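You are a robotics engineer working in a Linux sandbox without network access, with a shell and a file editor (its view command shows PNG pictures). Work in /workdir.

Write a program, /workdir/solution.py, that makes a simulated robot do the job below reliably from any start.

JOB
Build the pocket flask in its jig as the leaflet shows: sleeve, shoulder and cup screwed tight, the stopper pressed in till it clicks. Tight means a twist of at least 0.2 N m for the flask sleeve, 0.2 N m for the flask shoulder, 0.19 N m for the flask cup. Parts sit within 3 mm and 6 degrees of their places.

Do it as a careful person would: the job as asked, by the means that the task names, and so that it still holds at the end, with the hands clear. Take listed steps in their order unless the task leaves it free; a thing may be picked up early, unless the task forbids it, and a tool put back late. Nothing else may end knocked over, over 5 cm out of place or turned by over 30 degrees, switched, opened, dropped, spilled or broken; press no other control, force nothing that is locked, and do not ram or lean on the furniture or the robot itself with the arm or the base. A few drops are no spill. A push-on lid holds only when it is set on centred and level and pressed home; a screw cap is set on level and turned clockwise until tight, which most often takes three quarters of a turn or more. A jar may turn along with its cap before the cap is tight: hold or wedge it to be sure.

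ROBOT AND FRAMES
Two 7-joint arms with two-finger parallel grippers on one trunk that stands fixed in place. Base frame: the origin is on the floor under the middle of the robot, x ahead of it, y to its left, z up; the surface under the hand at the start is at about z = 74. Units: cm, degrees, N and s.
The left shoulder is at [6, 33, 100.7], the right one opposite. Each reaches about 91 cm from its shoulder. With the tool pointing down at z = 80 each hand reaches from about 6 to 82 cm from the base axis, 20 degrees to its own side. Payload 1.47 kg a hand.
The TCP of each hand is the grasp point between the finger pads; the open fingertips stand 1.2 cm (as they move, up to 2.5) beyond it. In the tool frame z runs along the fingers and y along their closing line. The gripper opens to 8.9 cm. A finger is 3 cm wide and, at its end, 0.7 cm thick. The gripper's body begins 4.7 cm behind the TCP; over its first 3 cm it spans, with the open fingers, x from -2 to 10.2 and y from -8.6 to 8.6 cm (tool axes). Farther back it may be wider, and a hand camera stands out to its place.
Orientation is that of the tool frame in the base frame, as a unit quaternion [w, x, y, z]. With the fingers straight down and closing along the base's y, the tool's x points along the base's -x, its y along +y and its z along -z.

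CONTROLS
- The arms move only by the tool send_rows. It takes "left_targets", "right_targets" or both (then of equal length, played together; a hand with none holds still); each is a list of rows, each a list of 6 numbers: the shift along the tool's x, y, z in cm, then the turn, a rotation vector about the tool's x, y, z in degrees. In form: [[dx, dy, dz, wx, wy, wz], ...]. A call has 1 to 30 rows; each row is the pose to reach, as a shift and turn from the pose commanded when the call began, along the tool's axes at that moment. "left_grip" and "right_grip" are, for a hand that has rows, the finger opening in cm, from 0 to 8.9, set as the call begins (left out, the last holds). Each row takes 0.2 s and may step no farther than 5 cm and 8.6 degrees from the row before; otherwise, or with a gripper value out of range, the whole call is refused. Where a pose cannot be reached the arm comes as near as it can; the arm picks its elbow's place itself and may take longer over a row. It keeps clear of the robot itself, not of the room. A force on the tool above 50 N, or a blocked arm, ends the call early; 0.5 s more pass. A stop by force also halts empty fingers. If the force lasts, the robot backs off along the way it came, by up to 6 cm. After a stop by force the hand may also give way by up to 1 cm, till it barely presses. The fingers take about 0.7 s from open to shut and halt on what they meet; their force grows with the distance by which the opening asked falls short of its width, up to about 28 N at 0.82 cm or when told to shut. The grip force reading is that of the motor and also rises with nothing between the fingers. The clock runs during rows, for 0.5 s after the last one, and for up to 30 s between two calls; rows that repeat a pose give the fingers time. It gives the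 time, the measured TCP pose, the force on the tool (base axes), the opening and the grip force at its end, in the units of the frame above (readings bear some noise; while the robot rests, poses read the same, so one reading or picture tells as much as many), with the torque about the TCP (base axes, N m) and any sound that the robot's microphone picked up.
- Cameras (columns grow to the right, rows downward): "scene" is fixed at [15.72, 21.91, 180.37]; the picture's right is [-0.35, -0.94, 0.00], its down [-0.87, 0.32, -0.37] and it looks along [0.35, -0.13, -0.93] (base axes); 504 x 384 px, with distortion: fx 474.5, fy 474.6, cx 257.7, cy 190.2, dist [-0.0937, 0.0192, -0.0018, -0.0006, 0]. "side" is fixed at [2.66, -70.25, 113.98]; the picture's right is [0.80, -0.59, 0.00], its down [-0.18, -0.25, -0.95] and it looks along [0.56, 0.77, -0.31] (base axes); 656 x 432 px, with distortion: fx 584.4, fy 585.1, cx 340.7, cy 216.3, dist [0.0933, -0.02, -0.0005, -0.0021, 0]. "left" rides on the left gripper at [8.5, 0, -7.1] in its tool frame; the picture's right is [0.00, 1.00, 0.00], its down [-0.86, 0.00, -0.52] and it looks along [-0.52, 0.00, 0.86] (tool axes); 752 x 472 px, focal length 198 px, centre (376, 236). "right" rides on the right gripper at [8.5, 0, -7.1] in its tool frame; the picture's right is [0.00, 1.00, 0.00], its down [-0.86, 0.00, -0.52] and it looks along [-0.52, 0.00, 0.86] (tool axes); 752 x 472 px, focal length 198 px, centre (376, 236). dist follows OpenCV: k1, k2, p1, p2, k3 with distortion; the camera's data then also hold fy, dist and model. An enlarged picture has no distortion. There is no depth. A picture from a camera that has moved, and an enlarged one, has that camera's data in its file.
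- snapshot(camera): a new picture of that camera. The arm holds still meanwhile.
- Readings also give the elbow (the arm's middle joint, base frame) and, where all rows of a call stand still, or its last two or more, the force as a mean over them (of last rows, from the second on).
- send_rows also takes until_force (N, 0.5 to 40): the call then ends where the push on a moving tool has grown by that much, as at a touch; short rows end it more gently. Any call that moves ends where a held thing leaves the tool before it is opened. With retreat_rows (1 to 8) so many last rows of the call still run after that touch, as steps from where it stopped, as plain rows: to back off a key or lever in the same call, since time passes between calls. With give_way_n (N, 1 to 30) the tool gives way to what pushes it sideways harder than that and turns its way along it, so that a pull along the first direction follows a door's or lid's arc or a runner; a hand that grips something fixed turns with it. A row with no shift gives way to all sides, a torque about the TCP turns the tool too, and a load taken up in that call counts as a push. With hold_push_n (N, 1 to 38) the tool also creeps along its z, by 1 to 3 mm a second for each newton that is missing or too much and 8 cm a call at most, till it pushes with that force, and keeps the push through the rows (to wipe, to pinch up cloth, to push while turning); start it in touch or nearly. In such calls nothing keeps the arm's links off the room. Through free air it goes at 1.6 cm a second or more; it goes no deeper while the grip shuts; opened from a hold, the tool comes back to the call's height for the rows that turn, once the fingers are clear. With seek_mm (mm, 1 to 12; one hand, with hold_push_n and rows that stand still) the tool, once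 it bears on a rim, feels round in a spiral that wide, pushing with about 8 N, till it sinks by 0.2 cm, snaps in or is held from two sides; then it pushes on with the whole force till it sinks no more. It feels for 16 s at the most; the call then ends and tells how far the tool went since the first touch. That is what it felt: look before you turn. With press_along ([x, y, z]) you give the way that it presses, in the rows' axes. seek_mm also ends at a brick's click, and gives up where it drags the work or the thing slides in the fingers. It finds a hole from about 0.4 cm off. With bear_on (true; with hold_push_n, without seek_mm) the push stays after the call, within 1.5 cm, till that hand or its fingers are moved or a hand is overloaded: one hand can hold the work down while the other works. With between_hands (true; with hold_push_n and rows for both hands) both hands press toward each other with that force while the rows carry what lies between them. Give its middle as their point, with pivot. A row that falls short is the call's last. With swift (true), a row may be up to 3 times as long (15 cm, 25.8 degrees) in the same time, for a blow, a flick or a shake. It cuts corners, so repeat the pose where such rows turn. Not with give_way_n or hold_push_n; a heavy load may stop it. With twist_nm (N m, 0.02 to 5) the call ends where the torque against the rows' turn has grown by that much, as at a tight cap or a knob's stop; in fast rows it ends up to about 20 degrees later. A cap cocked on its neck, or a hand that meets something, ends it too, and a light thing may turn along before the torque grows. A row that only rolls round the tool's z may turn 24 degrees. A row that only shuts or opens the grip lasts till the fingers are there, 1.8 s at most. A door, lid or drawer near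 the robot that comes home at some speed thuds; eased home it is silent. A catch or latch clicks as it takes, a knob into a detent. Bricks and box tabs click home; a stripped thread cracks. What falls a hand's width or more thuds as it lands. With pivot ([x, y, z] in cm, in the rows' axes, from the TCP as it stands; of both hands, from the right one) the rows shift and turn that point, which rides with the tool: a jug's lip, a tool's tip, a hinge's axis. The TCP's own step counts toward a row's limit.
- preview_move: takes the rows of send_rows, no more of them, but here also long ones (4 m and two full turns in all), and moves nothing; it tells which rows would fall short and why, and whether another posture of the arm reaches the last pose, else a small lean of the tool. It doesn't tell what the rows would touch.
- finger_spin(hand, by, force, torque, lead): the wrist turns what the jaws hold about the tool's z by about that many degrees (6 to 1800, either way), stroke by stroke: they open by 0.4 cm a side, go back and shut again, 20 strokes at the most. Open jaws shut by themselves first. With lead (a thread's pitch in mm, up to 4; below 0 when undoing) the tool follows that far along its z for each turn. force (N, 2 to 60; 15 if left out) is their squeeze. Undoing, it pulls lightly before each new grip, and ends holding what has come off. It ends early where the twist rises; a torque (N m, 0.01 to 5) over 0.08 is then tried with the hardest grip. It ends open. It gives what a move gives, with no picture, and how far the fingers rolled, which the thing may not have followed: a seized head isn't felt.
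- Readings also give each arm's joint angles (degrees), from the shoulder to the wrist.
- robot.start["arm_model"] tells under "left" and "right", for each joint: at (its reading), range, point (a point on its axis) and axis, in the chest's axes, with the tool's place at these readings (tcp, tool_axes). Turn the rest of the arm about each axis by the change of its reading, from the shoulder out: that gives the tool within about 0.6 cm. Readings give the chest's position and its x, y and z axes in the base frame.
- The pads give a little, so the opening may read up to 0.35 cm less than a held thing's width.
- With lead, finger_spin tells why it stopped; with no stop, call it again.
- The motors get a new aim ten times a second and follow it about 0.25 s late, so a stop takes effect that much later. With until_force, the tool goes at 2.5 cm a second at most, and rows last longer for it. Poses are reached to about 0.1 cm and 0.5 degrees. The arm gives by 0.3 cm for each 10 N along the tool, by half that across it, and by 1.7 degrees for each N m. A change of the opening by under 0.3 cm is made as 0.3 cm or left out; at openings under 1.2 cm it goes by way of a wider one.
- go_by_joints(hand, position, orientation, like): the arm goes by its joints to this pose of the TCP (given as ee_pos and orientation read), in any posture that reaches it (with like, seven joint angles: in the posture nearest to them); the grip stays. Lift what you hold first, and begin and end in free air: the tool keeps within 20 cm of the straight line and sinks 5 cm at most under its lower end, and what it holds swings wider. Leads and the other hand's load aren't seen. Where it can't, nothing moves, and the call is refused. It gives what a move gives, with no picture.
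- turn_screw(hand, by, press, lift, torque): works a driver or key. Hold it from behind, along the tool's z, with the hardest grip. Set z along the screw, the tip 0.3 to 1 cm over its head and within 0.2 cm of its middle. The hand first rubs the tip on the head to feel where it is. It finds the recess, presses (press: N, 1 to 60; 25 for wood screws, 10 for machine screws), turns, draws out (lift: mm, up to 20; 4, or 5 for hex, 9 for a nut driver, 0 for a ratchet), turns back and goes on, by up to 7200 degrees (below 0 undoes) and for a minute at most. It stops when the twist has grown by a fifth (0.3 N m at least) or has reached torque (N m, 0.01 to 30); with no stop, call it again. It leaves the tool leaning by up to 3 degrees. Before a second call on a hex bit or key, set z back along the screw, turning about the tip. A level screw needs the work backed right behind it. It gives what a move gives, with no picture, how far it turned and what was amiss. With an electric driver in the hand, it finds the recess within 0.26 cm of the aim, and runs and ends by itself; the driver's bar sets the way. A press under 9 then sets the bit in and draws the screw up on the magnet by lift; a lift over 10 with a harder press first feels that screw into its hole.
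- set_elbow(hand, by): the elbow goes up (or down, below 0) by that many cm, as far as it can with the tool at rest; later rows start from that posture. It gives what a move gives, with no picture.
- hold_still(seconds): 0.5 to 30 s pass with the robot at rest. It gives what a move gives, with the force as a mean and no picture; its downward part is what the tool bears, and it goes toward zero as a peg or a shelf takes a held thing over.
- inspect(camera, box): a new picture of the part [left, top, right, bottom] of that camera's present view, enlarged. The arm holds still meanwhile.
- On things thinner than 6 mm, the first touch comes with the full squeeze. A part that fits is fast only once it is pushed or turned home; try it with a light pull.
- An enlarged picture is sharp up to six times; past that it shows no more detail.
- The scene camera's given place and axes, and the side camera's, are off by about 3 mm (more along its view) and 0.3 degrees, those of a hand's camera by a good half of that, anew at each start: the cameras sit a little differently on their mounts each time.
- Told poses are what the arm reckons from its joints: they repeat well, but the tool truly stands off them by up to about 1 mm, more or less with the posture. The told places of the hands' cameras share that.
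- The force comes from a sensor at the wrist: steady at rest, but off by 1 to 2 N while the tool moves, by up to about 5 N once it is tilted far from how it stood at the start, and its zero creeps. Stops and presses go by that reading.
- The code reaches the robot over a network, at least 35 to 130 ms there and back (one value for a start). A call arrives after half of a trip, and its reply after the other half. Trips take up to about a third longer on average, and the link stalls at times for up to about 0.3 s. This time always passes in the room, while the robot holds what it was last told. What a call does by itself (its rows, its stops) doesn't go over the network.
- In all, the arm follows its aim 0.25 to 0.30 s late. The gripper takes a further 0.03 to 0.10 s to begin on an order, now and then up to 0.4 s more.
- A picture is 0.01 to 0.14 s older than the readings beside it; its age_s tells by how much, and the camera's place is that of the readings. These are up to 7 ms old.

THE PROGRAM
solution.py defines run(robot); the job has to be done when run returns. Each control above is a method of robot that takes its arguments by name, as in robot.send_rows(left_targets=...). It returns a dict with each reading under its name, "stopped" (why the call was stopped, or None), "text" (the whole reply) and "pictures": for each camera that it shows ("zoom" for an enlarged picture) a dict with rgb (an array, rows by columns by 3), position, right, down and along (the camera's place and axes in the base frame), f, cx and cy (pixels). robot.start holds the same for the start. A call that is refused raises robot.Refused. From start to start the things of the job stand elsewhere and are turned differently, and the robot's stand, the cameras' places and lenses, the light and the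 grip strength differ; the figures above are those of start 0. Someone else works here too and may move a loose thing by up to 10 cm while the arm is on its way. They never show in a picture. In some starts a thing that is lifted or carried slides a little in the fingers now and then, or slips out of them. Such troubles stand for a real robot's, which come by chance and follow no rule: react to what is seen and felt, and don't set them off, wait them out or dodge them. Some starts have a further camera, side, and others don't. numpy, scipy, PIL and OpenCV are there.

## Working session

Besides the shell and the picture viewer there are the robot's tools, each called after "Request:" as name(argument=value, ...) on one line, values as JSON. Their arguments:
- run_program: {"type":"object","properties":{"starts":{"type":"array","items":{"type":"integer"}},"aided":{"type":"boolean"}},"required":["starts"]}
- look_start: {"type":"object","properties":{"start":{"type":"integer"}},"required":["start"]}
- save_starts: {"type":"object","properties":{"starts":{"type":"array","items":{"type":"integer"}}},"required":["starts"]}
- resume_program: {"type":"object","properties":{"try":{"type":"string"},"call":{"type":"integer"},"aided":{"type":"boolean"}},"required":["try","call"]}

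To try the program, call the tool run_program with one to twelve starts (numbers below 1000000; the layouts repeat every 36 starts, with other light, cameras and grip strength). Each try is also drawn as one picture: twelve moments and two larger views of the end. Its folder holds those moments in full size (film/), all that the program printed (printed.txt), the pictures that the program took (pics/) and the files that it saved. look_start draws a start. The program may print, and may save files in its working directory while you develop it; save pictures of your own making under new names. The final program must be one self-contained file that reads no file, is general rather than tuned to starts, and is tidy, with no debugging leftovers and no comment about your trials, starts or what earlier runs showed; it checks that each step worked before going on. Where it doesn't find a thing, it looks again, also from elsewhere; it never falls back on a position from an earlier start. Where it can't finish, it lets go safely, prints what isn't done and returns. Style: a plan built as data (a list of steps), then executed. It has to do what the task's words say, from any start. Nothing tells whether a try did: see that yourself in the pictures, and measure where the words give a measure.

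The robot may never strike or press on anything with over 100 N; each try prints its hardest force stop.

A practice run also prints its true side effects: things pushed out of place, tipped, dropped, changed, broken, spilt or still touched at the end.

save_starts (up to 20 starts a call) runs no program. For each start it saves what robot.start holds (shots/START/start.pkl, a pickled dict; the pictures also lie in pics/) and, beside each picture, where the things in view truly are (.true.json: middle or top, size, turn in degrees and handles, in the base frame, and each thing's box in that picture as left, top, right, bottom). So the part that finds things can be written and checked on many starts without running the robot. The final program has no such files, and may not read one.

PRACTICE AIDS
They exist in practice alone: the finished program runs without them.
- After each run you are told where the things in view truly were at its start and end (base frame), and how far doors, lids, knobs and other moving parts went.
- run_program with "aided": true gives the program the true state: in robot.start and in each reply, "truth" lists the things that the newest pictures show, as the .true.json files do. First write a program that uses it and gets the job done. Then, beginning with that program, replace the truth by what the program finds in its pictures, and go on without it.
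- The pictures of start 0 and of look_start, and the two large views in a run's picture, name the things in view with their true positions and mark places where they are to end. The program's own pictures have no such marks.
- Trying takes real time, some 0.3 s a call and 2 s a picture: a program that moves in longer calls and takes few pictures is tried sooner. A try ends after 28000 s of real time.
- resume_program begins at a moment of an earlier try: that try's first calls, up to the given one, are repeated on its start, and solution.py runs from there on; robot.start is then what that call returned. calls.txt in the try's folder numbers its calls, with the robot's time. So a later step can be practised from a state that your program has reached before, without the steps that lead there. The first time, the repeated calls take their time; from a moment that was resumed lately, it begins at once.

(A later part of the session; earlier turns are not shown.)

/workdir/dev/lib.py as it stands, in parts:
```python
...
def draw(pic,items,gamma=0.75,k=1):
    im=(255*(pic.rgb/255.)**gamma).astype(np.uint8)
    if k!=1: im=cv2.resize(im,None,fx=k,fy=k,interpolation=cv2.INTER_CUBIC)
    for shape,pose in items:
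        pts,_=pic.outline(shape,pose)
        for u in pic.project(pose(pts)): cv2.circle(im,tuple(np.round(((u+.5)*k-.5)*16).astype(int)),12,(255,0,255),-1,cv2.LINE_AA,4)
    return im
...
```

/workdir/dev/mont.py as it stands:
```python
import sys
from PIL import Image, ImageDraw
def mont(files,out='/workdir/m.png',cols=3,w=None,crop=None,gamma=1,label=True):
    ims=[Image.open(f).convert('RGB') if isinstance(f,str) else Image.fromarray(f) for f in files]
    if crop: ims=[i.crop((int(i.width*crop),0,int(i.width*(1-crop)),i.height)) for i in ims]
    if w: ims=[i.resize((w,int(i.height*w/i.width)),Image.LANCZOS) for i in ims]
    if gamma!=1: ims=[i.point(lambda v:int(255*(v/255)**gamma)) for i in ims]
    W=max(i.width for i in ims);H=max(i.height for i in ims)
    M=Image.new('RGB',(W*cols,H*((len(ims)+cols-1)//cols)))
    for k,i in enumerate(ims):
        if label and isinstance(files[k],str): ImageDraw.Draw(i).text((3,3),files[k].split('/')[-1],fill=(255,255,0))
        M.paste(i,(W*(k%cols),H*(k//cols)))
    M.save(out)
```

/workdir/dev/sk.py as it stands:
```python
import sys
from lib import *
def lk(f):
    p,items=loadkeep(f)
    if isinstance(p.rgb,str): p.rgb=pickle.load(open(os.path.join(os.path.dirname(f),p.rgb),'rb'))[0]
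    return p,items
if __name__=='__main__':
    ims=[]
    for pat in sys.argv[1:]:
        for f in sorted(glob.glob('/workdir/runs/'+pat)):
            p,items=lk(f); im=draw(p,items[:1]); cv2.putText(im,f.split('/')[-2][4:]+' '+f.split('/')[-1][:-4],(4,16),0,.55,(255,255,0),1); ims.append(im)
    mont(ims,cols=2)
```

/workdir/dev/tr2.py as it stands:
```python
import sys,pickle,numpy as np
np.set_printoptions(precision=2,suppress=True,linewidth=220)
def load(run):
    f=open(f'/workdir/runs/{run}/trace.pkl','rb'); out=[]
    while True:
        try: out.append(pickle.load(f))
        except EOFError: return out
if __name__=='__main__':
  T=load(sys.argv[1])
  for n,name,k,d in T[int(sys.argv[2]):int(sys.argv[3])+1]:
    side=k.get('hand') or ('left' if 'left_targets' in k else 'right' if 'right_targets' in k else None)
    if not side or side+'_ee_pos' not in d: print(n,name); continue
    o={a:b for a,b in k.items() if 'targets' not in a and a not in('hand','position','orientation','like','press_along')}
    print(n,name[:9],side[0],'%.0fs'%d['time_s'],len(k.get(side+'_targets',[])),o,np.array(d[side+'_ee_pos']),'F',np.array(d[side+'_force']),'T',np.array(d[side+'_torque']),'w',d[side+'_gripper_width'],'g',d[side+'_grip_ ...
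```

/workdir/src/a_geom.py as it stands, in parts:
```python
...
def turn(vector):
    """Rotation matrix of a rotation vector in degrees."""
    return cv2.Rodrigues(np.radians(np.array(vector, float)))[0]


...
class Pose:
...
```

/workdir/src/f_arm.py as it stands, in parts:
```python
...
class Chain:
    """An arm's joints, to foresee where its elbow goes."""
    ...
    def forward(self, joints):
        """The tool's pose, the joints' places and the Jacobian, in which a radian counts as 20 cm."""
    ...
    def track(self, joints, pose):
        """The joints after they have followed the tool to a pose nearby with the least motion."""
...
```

```bash
cd /workdir/dev; cat > el.py <<'EOF'
from lib import *
from tr2 import load
def P(d,s):
    w,x,y,z=d[s+'_orientation']; return Pose(np.array(d[s+'_ee_pos']),Rotation.from_quat([x,y,z,w]).as_matrix())
E=[]
for run in sorted(glob.glob('/workdir/runs/'+sys.argv[1])):
    T=load(os.path.basename(run)); st=T[0][3]; ch={s:Chain(st['arm_model'][s],st['chest position']) for s in('left','right')}; last=st
    for n,name,k,d in T[1:]:
        if 'left_ee_pos' not in d: continue
        if name=='send_rows' and not d['stopped']:
            s='left' if 'left_targets' in k else 'right'; j=j0=np.array(last[s+'_joint angles']); p0=P(last,s); mn=999; m2=999
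            if len(k[s+'_targets'])>8:
                for r in k[s+'_targets']:
                    j=ch[s].track(j,p0@Pose(np.array(r[:3]),turn(r[3:]))); mn=min(mn,np.minimum(j-ch[s].range[:,0],ch[s].range[:,1]-j).min()); m2=min(m2,abs(j[1]))
                e=ch[s].forward(j)[1][3]; a=ch[s].forward(np.array(d[s+'_joint angles']))[1][3]
                E.append((np.linalg.norm(e-a),run[-9:],n,s,len(k[s+'_targets']),j0.round(),j.round(),np.array(d[s+'_joint angles']).round(),round(mn),round(m2),a.round()))
        last=d
v=np.array([e[0] for e in E]); print(len(v),np.percentile(v,[50,90,99,100]))
for e in sorted(E,key=lambda e:-e[0])[:14]: print('%.1f'%e[0],*e[1:])
EOF
python3 el.py '019*'; python3 - <<'EOF'
from lib import *
from tr2 import load
def P(d,s):
    w,x,y,z=d[s+'_orientation']; return Pose(np.array(d[s+'_ee_pos']),Rotation.from_quat([x,y,z,w]).as_matrix())
T=load('019_start101'); st=T[0][3]; ch=Chain(st['arm_model']['left'],st['chest position']); d=T[245][3]; j=np.array(d['left_joint angles']); p0=P(d,'left')
for r in T[247][2]['left_targets'][::2]:
    p=p0@Pose(np.array(r[:3]),turn(r[3:])); j=ch.track(j,p); print(p.p.round(),j.round(),ch.forward(j)[1][3].round())
print(T[247][3]['text'][-700:])
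EOF
```

```text
685 [0.18 0.43 1.1  4.57]
4.6 9_start74 754 right 24 [-128.   25.  129.  121.  -20.   76.  -82.] [-153.   26.  167.  131.   -6.   75.   71.] [-134.   29.  152.  130.  -14.   76.   78.] 8 25 [  1. -42. 129.]
3.7 _start101 211 right 26 [-120.   27.  129.  122.  -21.   77.  -73.] [-150.   26.  167.  131.   -6.   75.   88.] [-134.   28.  154.  131.  -12.   76.   94.] 8 25 [  1. -42. 129.]
3.6 9_start73 546 right 26 [-116.   25.  131.  121.  -19.   76.  -68.] [-147.   26.  166.  131.   -6.   75.   97.] [-132.   29.  154.  131.  -12.   76.  103.] 9 24 [  1. -42. 129.]
2.0 _start101 251 left 11 [-128.   12.  158.  118.   -4.   73.   67.] [-125.   18.  146.  122.  -11.   74.    2.] [-116.   21.  139.  122.  -14.   75.    5.] 17 12 [  6.  41. 129.]
1.8 9_start74 756 right 12 [-120.   34.  142.  130.  -21.   78.   85.] [-126.   15.  163.  123.  -28.   92.  132.] [-113.   16.  152.  122.  -31.   94.  135.] 12 15 [  7. -37. 130.]
1.2 _start101 213 right 10 [-120.   33.  144.  130.  -19.   78.  101.] [-123.   15.  160.  123.  -29.   92.  133.] [-115.   16.  153.  122.  -30.   93.  134.] 15 15 [  7. -37. 130.]
1.2 9_start73 548 right 9 [-118.   33.  144.  130.  -19.   78.  109.] [-121.   15.  158.  122.  -29.   93.  133.] [-112.   16.  151.  122.  -31.   94.  135.] 17 15 [  7. -37. 130.]
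1.1 9_start74 732 right 30 [-97. -44. 125.  66.   9. 104. 123.] [-156.  -45.  151.   48.   20.   90.  -69.] [-153.  -48.  144.   46.   26.   93.  -71.] 19 18 [ 29. -25. 117.]
1.1 _start105 239 right 30 [-11. -15.   9. 122.   2.  73. -93.] [-32. -17.  47. 119.   0.  77. 103.] [-36. -19.  50. 119.   2.  76. 101.] 59 15 [  3. -26. 129.]
1.0 9_start73 507 right 30 [-15. -16.  18. 122.   5.  73. -89.] [-40. -22.  50. 120.  11.  76.  94.] [-44. -24.  53. 120.  13.  76.  92.] 59 16 [  3. -24. 129.]
0.9 9_start73 416 right 30 [ 27.  40.  44.  63. -40. 114. 152.] [-22. -16.  28. 121.   8.  73. -72.] [-15. -16.  22. 122.   6.  73. -71.] 23 1 [  3. -30. 130.]
0.9 9_start74 466 right 30 [ -8. -14.  -1. 121.  -0.  73. -98.] [-30. -26.  40. 126.   4.  77.  96.] [-32. -27.  42. 126.   6.  76.  94.] 54 14 [ -1. -25. 129.]
0.9 9_start74 718 right 30 [ -16.  -14.    7.  122.    2.   73. -100.] [-35. -20.  45. 120.   8.  75.  97.] [-38. -21.  48. 120.  10.  75.  95.] 58 14 [  3. -25. 129.]
0.8 _start105 202 right 30 [ -6. -15.   4. 122.   1.  73. -92.] [-30. -26.  40. 126.   5.  76.  96.] [-33. -28.  42. 126.   6.  76.  94.] 53 15 [ -1. -25. 128.]
[ 42.   4. 103.] [  2.  28.  63.  86. -38. 110. 155.] [ 22.  28. 126.]
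[ 42.   4. 103.] [-15.  19.  71.  96. -28.  95. 149.] [ 18.  31. 128.]
[ 42.   4. 103.] [-43.   2.  85. 106.  -7.  78. 134.] [ 11.  30. 130.]
[ 42.   5. 103.] [-36. -13.  68. 111.  12.  74. 110.] [  5.  26. 130.]
[ 43.   8. 103.] [-32. -14.  61. 113.  13.  74.  92.] [  4.  27. 130.]
[ 43.  10. 103.] [-29. -16.  55. 115.  13.  74.  74.] [  4.  27. 130.]
[ 43.  12. 103.] [-27. -17.  50. 117.  13.  74.  56.] [  3.  27. 130.]
[ 44.  15. 103.] [-25. -17.  45. 119.  12.  74.  38.] [  3.  28. 130.]
[ 44.  17. 103.] [-23. -18.  40. 120.  12.  74.  21.] [  3.  28. 130.]
[ 44.  19. 103.] [-21. -18.  36. 121.  11.  74.   3.] [  3.  28. 130.]
[ 45.  22. 103.] [-20. -18.  32. 122.  10.  74. -14.] [  2.  29. 130.]
[ 45.  24. 103.] [-19. -18.  28. 122.   8.  73. -32.] [  3.  29. 130.]
[ 45.  26. 103.] [-18. -17.  24. 123.   7.  73. -49.] [  3.  30. 130.]
[ 46.  29. 103.] [-17. -17.  20. 123.   6.  73. -66.] [  3.  30. 130.]
[ 46.  30. 103.] [-16. -17.  19. 123.   5.  73. -75.] [  3.  30. 130.]
 91.1]
left_elbow: [16.99, 46.52, 124.89]
right_ee_pos: [45.99, -34.0, 102.84]
right_orientation: [-0.001, 0.708, 0.707, 0.003]
right_force: [-0.1, -0.1, 0.0]
right_torque: [0.03, 0.0, -0.02]
right_gripper_width: 8.88
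right_grip_force: 0.0
right_joint angles: [-17.8, -15.9, 14.4, 122.7, 4.3, 72.6, -95.1]
right_elbow: [3.39, -30.8, 130.3]
left joints allow a turn about the tool's z of: [290.0, -100.0]
the left forearm leant on something, up to 21 N
chest position: [0.0, -0.02, 100.7]
chest axes: [[1.0, 0.0, 0.0], [0.0, 1.0, 0.0004], [0.0, -0.0004, 1.0]]
stops so far: 1
stopped in row 16 (left hand): the arm was blocked (forearm on something outside); the commanded pose is now the measured one
```

```bash
cd /workdir/runs; for s in 73 84 74; do echo "=== $s"; grep -v "^    [a-z]*\[" 019_start$s/log.txt | cut -c1-170 | sed -n '/way neck seal.*90.75/,$p' | head -19; done; grep -A8 "way neck" 016_start{4,16}/log.txt | cut -c1-170
```

```text
=== 73
 [303 834s] way neck seal right [  5.291 -15.     90.     80.   ] [66.494  4.028 90.75 ]
    fit k049_307_neck_seal_sight_loose moved [0.021 0.041 0.   ] tilt 0.0 yaw -0.8 match 0.94
 [310 865s] grip 2.84 1.5 [ 0.28 -0.01  1.07]
    fit k050_313_neck_seal_sight_held moved [-0.083 -0.578  0.328] tilt 0.0 yaw -10.6 match 0.35
    fit k051_313_neck_seal_sight_held moved [ 0.017  0.14  -0.078] tilt 0.9 yaw -10.6 match 0.92
    fit k052_314_flask_sleeve_sight_mark moved [ 0.017 -0.012  0.   ] tilt 0.0 yaw 0.0 match 0.75
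 [316 874s] put [ 0.022  0.001 17.286] [ 0.2  0.  -0.3]
    fit k053_319_neck_seal_sight_on_jig moved [-0.029 -0.019  0.034] tilt 1.0 yaw -0.0 match 0.41
 [319 877s] check [ 0.078 -0.118  0.034] 1.0 0.41
    fit k054_323_neck_seal_sight_on_jig moved [0.028 0.055 0.096] tilt 1.2 yaw 0.1 match 0.41
 [323 896s] check [0.269 0.208 0.096] 1.2 0.41
    fit k055_325_neck_seal_sight_on_jig moved [-0.018 -0.014  0.033] tilt 1.1 yaw 0.1 match 0.48
 [325 905s] check [0.137 0.143 0.183] 1.1 0.48
 [326 905s] TRUTH after neck seal [66.7, 4.6, 91.3] 39.0 tilt 42 [89.4, 93.3]
 [326 905s] TROUBLE neck seal it does not show on the jig
    fit k056_329_neck_seal_sight_on_jig moved [0.022 0.069 0.064] tilt 1.7 yaw 0.0 match 0.40
 [329 915s] check [0.257 0.775 0.251] 29.7 0.64
 [329 915s] way neck seal left [  1.957   8.    100.    100.   ] [66.494  4.028 90.75 ]
 [334 931s] grip 2.93 3.2 [-0.38 -0.08  0.46]
=== 84
 [295 796s] way neck seal left [ 0.578  0.    50.    50.   ] [51.502  3.962 90.75 ]
    fit k047_298_neck_seal_sight_loose moved [ 0.023 -0.002  0.   ] tilt 0.0 yaw -1.1 match 0.94
 [301 812s] grip 2.85 0.5 [ 0.06  0.18 -0.41]
    fit k048_304_neck_seal_sight_held moved [-0.004 -0.008 -0.081] tilt 0.0 yaw 5.9 match 0.98
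    fit k049_305_flask_sleeve_sight_mark moved [0.015 0.033 0.   ] tilt 0.0 yaw 0.0 match 0.58
 [307 821s] put [ 0.038 -0.072 17.269] [ 0.5  0.2 -0.6]
    fit k050_310_neck_seal_sight_on_jig moved [ 0.108  0.162 -0.24 ] tilt 8.1 yaw -1.1 match 0.60
 [310 824s] check [ 0.143 -0.108  0.238] 12.4 0.86
 [311 824s] TRUTH after neck seal [51.7, 3.9, 91.5] -173.0 tilt 12 [90.5, 92.5]
 [311 824s] TROUBLE neck seal it sits askew
 [311 824s] way neck seal left [ 0.55  0.   20.   20.  ] [51.502  3.962 90.75 ]
 [316 835s] grip 3.78 22.9 [ 0.17  0.17 -0.61]
 [318 837s] TROUBLE neck seal stopped in row 1 (left hand): the held thing left the tool; the commanded pose is now the measured one
    fit k051_321_neck_seal_sight_held moved [-0.025 -0.015  0.   ] tilt 0.0 yaw 34.9 match 0.11
    fit k052_321_neck_seal_sight_held moved [-0.082 -0.167  0.159] tilt 2.1 yaw 34.7 match 0.13
    fit k053_328_neck_seal_sight_on_jig moved [0.014 0.05  0.094] tilt 0.8 yaw -0.0 match 0.45
 [328 866s] check [ 0.265 -0.246  0.238] 19.0 0.93
 [328 866s] way neck seal left [ 0.552  0.    20.    20.   ] [51.502  3.962 90.75 ]
 [334 884s] grip 2.75 0.2 [-0.09  0.69  2.23]
=== 74
 [538 1434s] way neck seal right [  0.645   0.    130.    130.   ] [66.422 -6.018 90.75 ]
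    fit k082_541_neck_seal_sight_loose moved [-0.015  0.014  0.   ] tilt 0.0 yaw -2.4 match 0.94
 [544 1449s] grip 2.81 1.4 [ 0.17 -1.48  0.95]
    fit k083_547_neck_seal_sight_held moved [-0.001  0.016 -0.107] tilt 0.0 yaw -9.8 match 0.97
    fit k084_548_flask_sleeve_sight_mark moved [-0.003  0.011  0.   ] tilt 0.0 yaw 0.0 match 0.84
 [550 1458s] put [ 0.058 -0.01  17.073] [ 0.1 -1.6  0.1]
    fit k085_553_neck_seal_sight_on_jig moved [-0.041 -0.035  0.028] tilt 9.0 yaw -0.3 match 0.93
 [553 1462s] check [0.069 0.002 0.173] 9.0 0.93
 [554 1462s] TRUTH after neck seal [66.5, -6.0, 91.4] -164.0 tilt 9 [90.6, 92.2]
 [554 1462s] TROUBLE neck seal it sits askew
 [554 1462s] way neck seal right [  1.018   0.    130.    130.   ] [66.422 -6.018 90.75 ]
 [559 1470s] grip 3.72 22.5 [ 0.12 -1.51  0.31]
 [560 1470s] TROUBLE neck seal stopped in row 3 (right hand): the held thing left the tool; the commanded pose is now the measured one
    fit k086_563_neck_seal_sight_held moved [-0.003  0.023 -0.02 ] tilt 0.0 yaw -47.7 match 0.17
    fit k087_563_neck_seal_sight_held moved [-0.005  0.178 -0.192] tilt 5.6 yaw -45.2 match 0.25
    fit k088_570_neck_seal_sight_on_jig moved [0.026 0.174 0.239] tilt 4.8 yaw -0.0 match 0.56
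 [570 1497s] check [-0.125 -0.131  0.235] 13.0 0.96
 [570 1497s] way neck seal right [  0.902   0.    130.    130.   ] [66.422 -6.018 90.75 ]
 [575 1511s] grip 2.81 0.1 [ 0.08 -1.42  1.84]
016_start4/log.txt: [162 398s] way neck seal right [  1.83  -8.   180.   180.  ]
016_start4/log.txt-    fit k034_166_neck_seal_sight_loose moved [0.041 0.044 0.   ] tilt 0.0 yaw 69.0 match 1.00
016_start4/log.txt-    fit k035_172_neck_seal_sight_held moved [-0.024 -0.016 -0.141] tilt 0.0 yaw 63.4 match 0.91
016_start4/log.txt-    fit k036_173_flask_sleeve_sight_mark moved [-0.019 -0.009  0.   ] tilt 0.0 yaw 142.8 match 0.60
016_start4/log.txt- [175 430s] put [ 0.068 -0.039 17.26 ] [-0.6  0.4  0.1]
016_start4/log.txt-    fit k037_178_neck_seal_check moved [-0.024 -0.015 -0.044] tilt 0.1 yaw 68.9 match 0.94
016_start4/log.txt- [178 433s] check [ 0.027 -0.016 -0.044] 0.1 0.94
016_start4/log.txt- [179 433s] TRUTH after neck seal [51.5, -1.0, 91.2] 76.0 tilt 0 [90.8, 91.7]
016_start4/log.txt- [179 433s] way flask shoulder left [ 0.563  0.    20.    20.   ]
--
016_start16/log.txt: [172 441s] way neck seal left [  0.598   0.    130.    130.   ]
016_start16/log.txt-    fit k034_175_neck_seal_sight_loose moved [-0.027 -0.024  0.   ] tilt 0.0 yaw -114.0 match 0.95
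016_start16/log.txt-    fit k035_181_neck_seal_sight_held moved [-0.031  0.007 -0.074] tilt 0.0 yaw -107.9 match 0.96
016_start16/log.txt-    fit k036_182_flask_sleeve_sight_mark moved [-0.007  0.008  0.   ] tilt 0.0 yaw 40.4 match 0.68
016_start16/log.txt- [184 467s] put [ 0.054  0.002 17.126] [-0.1 -0.8 -0.3]
016_start16/log.txt-    fit k037_187_neck_seal_check moved [-0.    -0.005  0.003] tilt 0.4 yaw -114.0 match 0.89
016_start16/log.txt- [187 470s] check [0.002 0.043 0.003] 0.4 0.89
016_start16/log.txt- [188 470s] TRUTH after neck seal [66.5, 9.1, 91.2] -114.0 tilt 0 [90.8, 91.7]
016_start16/log.txt- [188 470s] way flask shoulder right [  3.139  15.    260.    220.   ]
```

```bash
cd /workdir/dev; python3 - <<'EOF'
from sk import *
fs=[]
for s in(84,74):
    a=sorted(glob.glob('/workdir/runs/019_start%d/k*neck_seal*'%s)); h=[f for f in a if 'held' in f]; j=[f for f in a if 'on_jig' in f or 'askew' in f]; fs+=[h[0],j[0]]
ims=[]
for f in fs:
    p,items=lk(f); im=draw(p,items[:1]); cv2.putText(im,f.split('/')[-2][4:]+' '+f.split('/')[-1][:-4],(4,16),0,.55,(255,255,0),1); ims.append(im)
ims+=[sorted(glob.glob('/workdir/runs/019_start%d/side*seal*'%s))[0] for s in (73,84,74) if glob.glob('/workdir/runs/019_start%d/side*seal*'%s)]
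mont(ims,cols=2)
EOF
```

```text
(no output)
```

View /workdir/m.png

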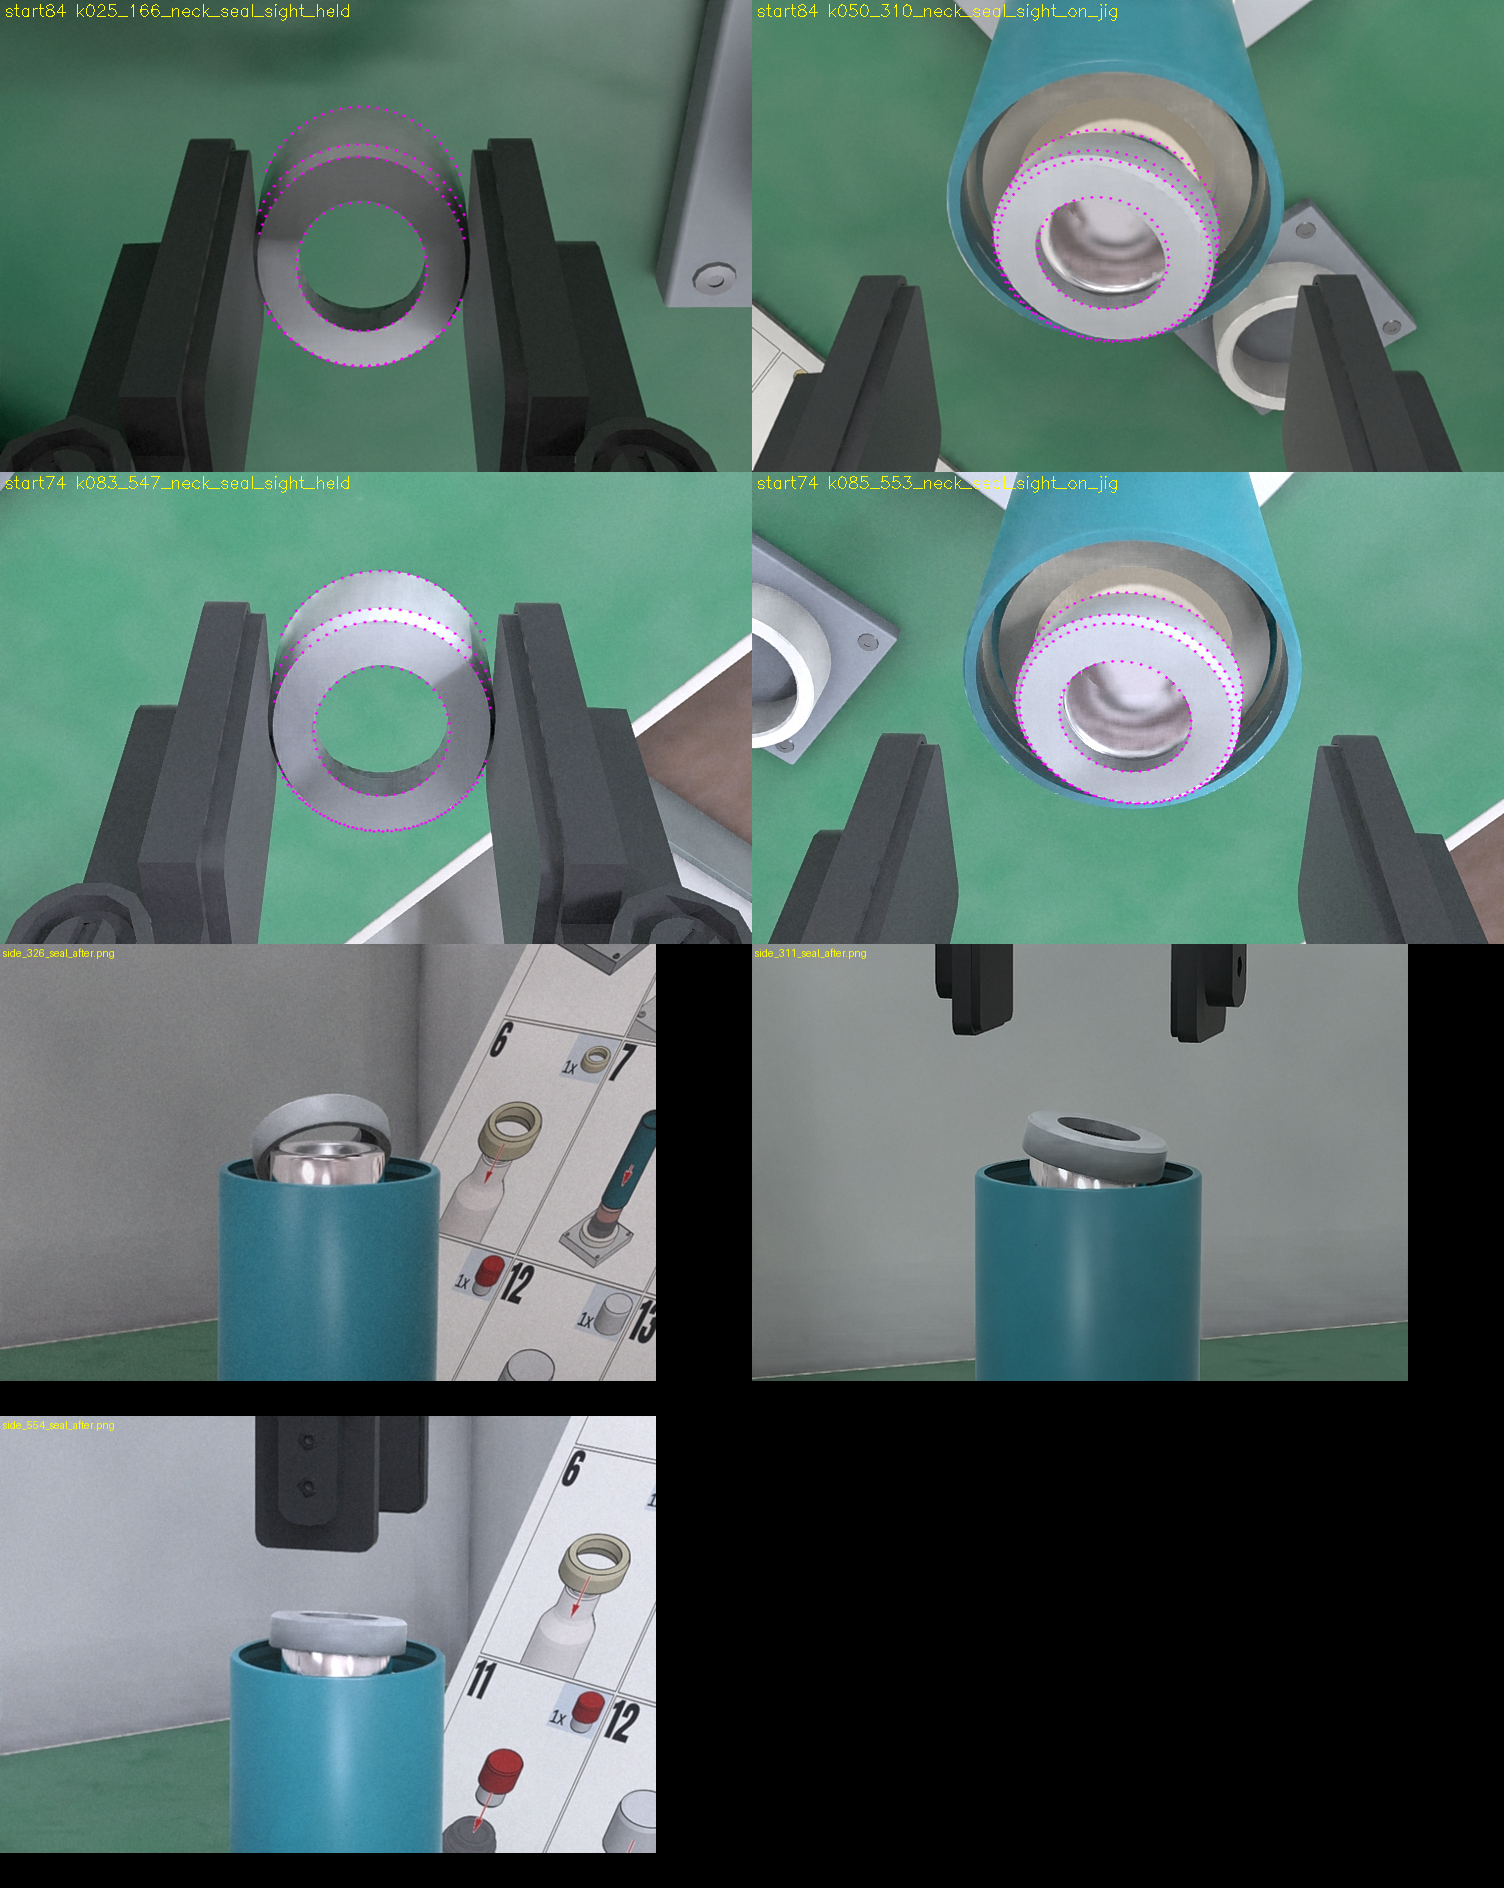

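```bash
cd /workdir/dev; python3 tr2.py 019_start84 299 319; python3 tr2.py 019_start74 548 561; python3 tr2.py 016_start4 173 177; python3 - <<'EOF'
from tr2 import *
T=load('019_start84'); print(T[307][3]['text'][-400:]); print(T[318][3]['text'][-300:])
for t in T[311][3]['truth']:
    if 'seal' in t['name'] or 'liner' in t['name']: print(t)
EOF
grep -n "SEAL\|seal" e3.py | head -20
```

```text
299 send_rows l 809s 3 {} [57.35 29.85 77.82] F [ 0.2  0.4 -0.7] T [-0.04  0.02 -0.01] w 5.28 g 0.2  
300 send_rows l 810s 5 {'until_force': 4} [57.29 29.9  76.66] F [ 0.   0.3 -0.6] T [-0.04  0.    0.  ] w 5.28 g 0.0  
301 send_rows l 812s 4 {'left_grip': 2.8000000000000003} [57.32 29.9  76.71] F [ 0.   0.2 -0.5] T [-0.04 -0.01  0.01] w 2.85 g 0.5  
302 send_rows l 814s 5 {} [57.33 29.94 79.7 ] F [ 0.1  0.2 -0.9] T [-0.02  0.01  0.  ] w 2.85 g 0.7  
303 send_rows l 817s 14 {} [55.05  8.17 95.77] F [ 0.1  0.  -0.8] T [0.01 0.02 0.  ] w 2.85 g 1.1  
304 inspect
305 inspect
306 send_rows l 819s 7 {} [51.51  3.89 94.7 ] F [ 0.2  0.1 -0.6] T [-0.01  0.03 -0.01] w 2.85 g 1.1  
307 send_rows l 821s 8 {'until_force': 3} [51.53  3.88 94.01] F [ 0.5  0.2 -0.6] T [-0.03  0.09  0.  ] w 2.85 g 1.2 stopped in row 6 (left hand): the force on the tool changed  
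308 send_rows l 823s 4 {'left_grip': 4.9} [51.53  3.89 94.01] F [ 0.3  0.1 -0.7] T [-0.01  0.05 -0.01] w 4.93 g 0.0  
309 send_rows l 824s 4 {} [51.51  3.9  96.7 ] F [ 0.2  0.2 -0.5] T [-0.01  0.02  0.  ] w 4.93 g 0.0  
310 inspect
311 inspect
312 send_rows l 830s 8 {'left_grip': 5.300000000000001} [51.68  3.89 96.7 ] F [ 0.3  0.3 -0.7] T [-0.04  0.05  0.  ] w 5.31 g 0.1  
313 send_rows l 831s 3 {'until_force': 5} [51.69  3.88 96.41] F [ 0.1  0.1 -0.6] T [-0.01  0.03  0.  ] w 5.31 g 0.0  
314 send_rows l 832s 3 {} [51.64  3.83 94.87] F [ 0.   0.3 -0.7] T [-0.03  0.01  0.01] w 5.31 g 0.0  
315 send_rows l 833s 5 {'until_force': 4} [51.62  3.89 93.61] F [ 0.1  0.2 -0.5] T [-0.02  0.01  0.01] w 5.31 g 0.1  
316 send_rows l 835s 4 {'left_grip': 2.8000000000000003} [51.62  3.88 93.61] F [ 0.2  0.4 -0.5] T [-0.05  0.03  0.  ] w 3.78 g 22.9  
317 send_rows l 837s 5 {} [51.62  3.89 96.65] F [ 0.3  0.2 -0.7] T [-0.03  0.04  0.  ] w 2.94 g 2.4  
318 send_rows l 837s 5 {} [51.63  3.89 96.7 ] F [ 0.3  0.  -0.5] T [0.   0.05 0.  ] w 2.75 g 0.0 stopped in row 1 (left hand): the held thing left the tool;  
319 send_rows l 840s 11 {} [59.48 29.95 96.67] F [ 0.3  0.  -0.5] T [0.   0.05 0.  ] w 2.75 g 0.0  
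548 inspect
549 send_rows r 1456s 7 {} [66.54 -6.02 94.62] F [ 0.2 -1.5  0.2] T [ 0.24  0.04 -0.04] w 2.81 g 1.3  
550 send_rows r 1458s 8 {'until_force': 3} [66.6  -6.09 93.82] F [ 0.1 -1.6  0.1] T [ 0.26  0.03 -0.04] w 2.83 g 1.6 stopped in row 7 (right hand): the force on the tool changed 
551 send_rows r 1460s 4 {'right_grip': 4.9} [66.58 -6.11 93.87] F [ 0.3 -1.5  0.2] T [ 0.24  0.05 -0.04] w 4.87 g 0.1  
552 send_rows r 1462s 4 {} [66.6  -6.13 96.59] F [ 0.1 -1.3  0. ] T [ 0.21  0.02 -0.04] w 4.87 g 0.1  
553 inspect
554 inspect
555 send_rows r 1464s 4 {'right_grip': 5.300000000000001} [66.49 -6.03 96.58] F [ 0.1 -1.3  0.1] T [ 0.22  0.02 -0.04] w 5.28 g 0.1  
556 send_rows r 1465s 3 {'until_force': 5} [66.48 -6.02 96.35] F [ 0.1 -1.4  0.2] T [ 0.23  0.02 -0.04] w 5.28 g 0.1  
557 send_rows r 1466s 3 {} [66.49 -6.04 94.82] F [ 0.  -1.6  0.4] T [ 0.26  0.   -0.03] w 5.28 g 0.1  
558 send_rows r 1468s 5 {'until_force': 4} [66.51 -6.04 93.58] F [ 0.1 -1.4  0.3] T [ 0.23  0.03 -0.04] w 5.28 g 0.0  
559 send_rows r 1470s 4 {'right_grip': 2.8000000000000003} [66.51 -6.04 93.58] F [ 0.1 -1.4  0.3] T [ 0.23  0.03 -0.04] w 3.72 g 22.5  
560 send_rows r 1470s 5 {} [66.51 -6.01 95.84] F [ 0.1 -1.7  0.5] T [ 0.26  0.03 -0.04] w 2.81 g 0.0 stopped in row 3 (right hand): the held thing left the tool; 
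561 send_rows r 1473s 9 {} [50.44 -6.   95.84] F [ 0.1 -1.5  0.3] T [ 0.24  0.03 -0.04] w 2.81 g 0.1  
173 inspect
174 send_rows r 428s 7 {} [51.86 -1.12 94.88] F [-0.5  0.1  0.1] T [-0.03 -0.08  0.  ] w 2.8 g 1.8  
175 send_rows r 430s 8 {'until_force': 3.0} [51.95 -1.07 94.16] F [-0.6  0.4  0.1] T [-0.07 -0.08  0.  ] w 2.8 g 0.7 stopped in row 6 (right hand): the force on the tool changed 
176 send_rows r 432s 4 {'right_grip': 4.9} [51.95 -1.07 94.17] F [-0.5  0.3  0.1] T [-0.06 -0.07  0.  ] w 4.89 g 0.1  
177 send_rows r 433s 4 {} [51.88 -1.06 96.65] F [-0.6  0.2 -0.2] T [-0.05 -0.09 -0.01] w 4.89 g 0.0  
, -16.2, 21.4, 122.0, 6.0, 73.2, -89.6]
right_elbow: [3.31, -30.09, 130.2]
left joints allow a turn about the tool's z of: [110.0, -270.0]
chest position: [-0.02, -0.0, 100.7]
chest axes: [[1.0, 0.0, 0.0], [0.0, 1.0, 0.0], [0.0, 0.0, 1.0]]
stopped in row 6 (left hand): the force on the tool changed by as much as was asked; the commanded pose now lies on the row's line, as far along as the tool got
ight_elbow: [3.31, -30.09, 130.2]
left joints allow a turn about the tool's z of: [80.0, -300.0]
chest position: [-0.02, -0.0, 100.7]
chest axes: [[1.0, 0.0, 0.0], [0.0, 1.0, 0.0], [0.0, 0.0, 1.0]]
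stopped in row 1 (left hand): the held thing left the tool; the commanded pose is now the measured one
{'name': 'liner cushion', 'centre': [51.5, 4.0, 79.1], 'size': [5.2, 5.2, 2.2], 'yaw': 105.0, 'tilt': 0, 'foot_top_z': [78.0, 80.2]}
{'name': 'slim glass liner', 'centre': [51.5, 4.0, 85.1], 'size': [4.6, 4.6, 12.5], 'yaw': -37.0, 'tilt': 0, 'foot_top_z': [78.9, 91.4]}
{'name': 'neck seal', 'centre': [51.7, 3.9, 91.5], 'size': [3.7, 3.7, 0.9], 'yaw': -173.0, 'tilt': 12, 'foot_top_z': [90.5, 92.5]}
12: Step(SPACER,LINER,14.9,5.2,.3),Step(SLEEVE,SPACER,3.4,5.86,11.4,'screw'),Step(SEAL,LINER,16.9,3.66,.3),Step(SHOULDER,SLEEVE,16.1,5.74,.85,'screw'),
```

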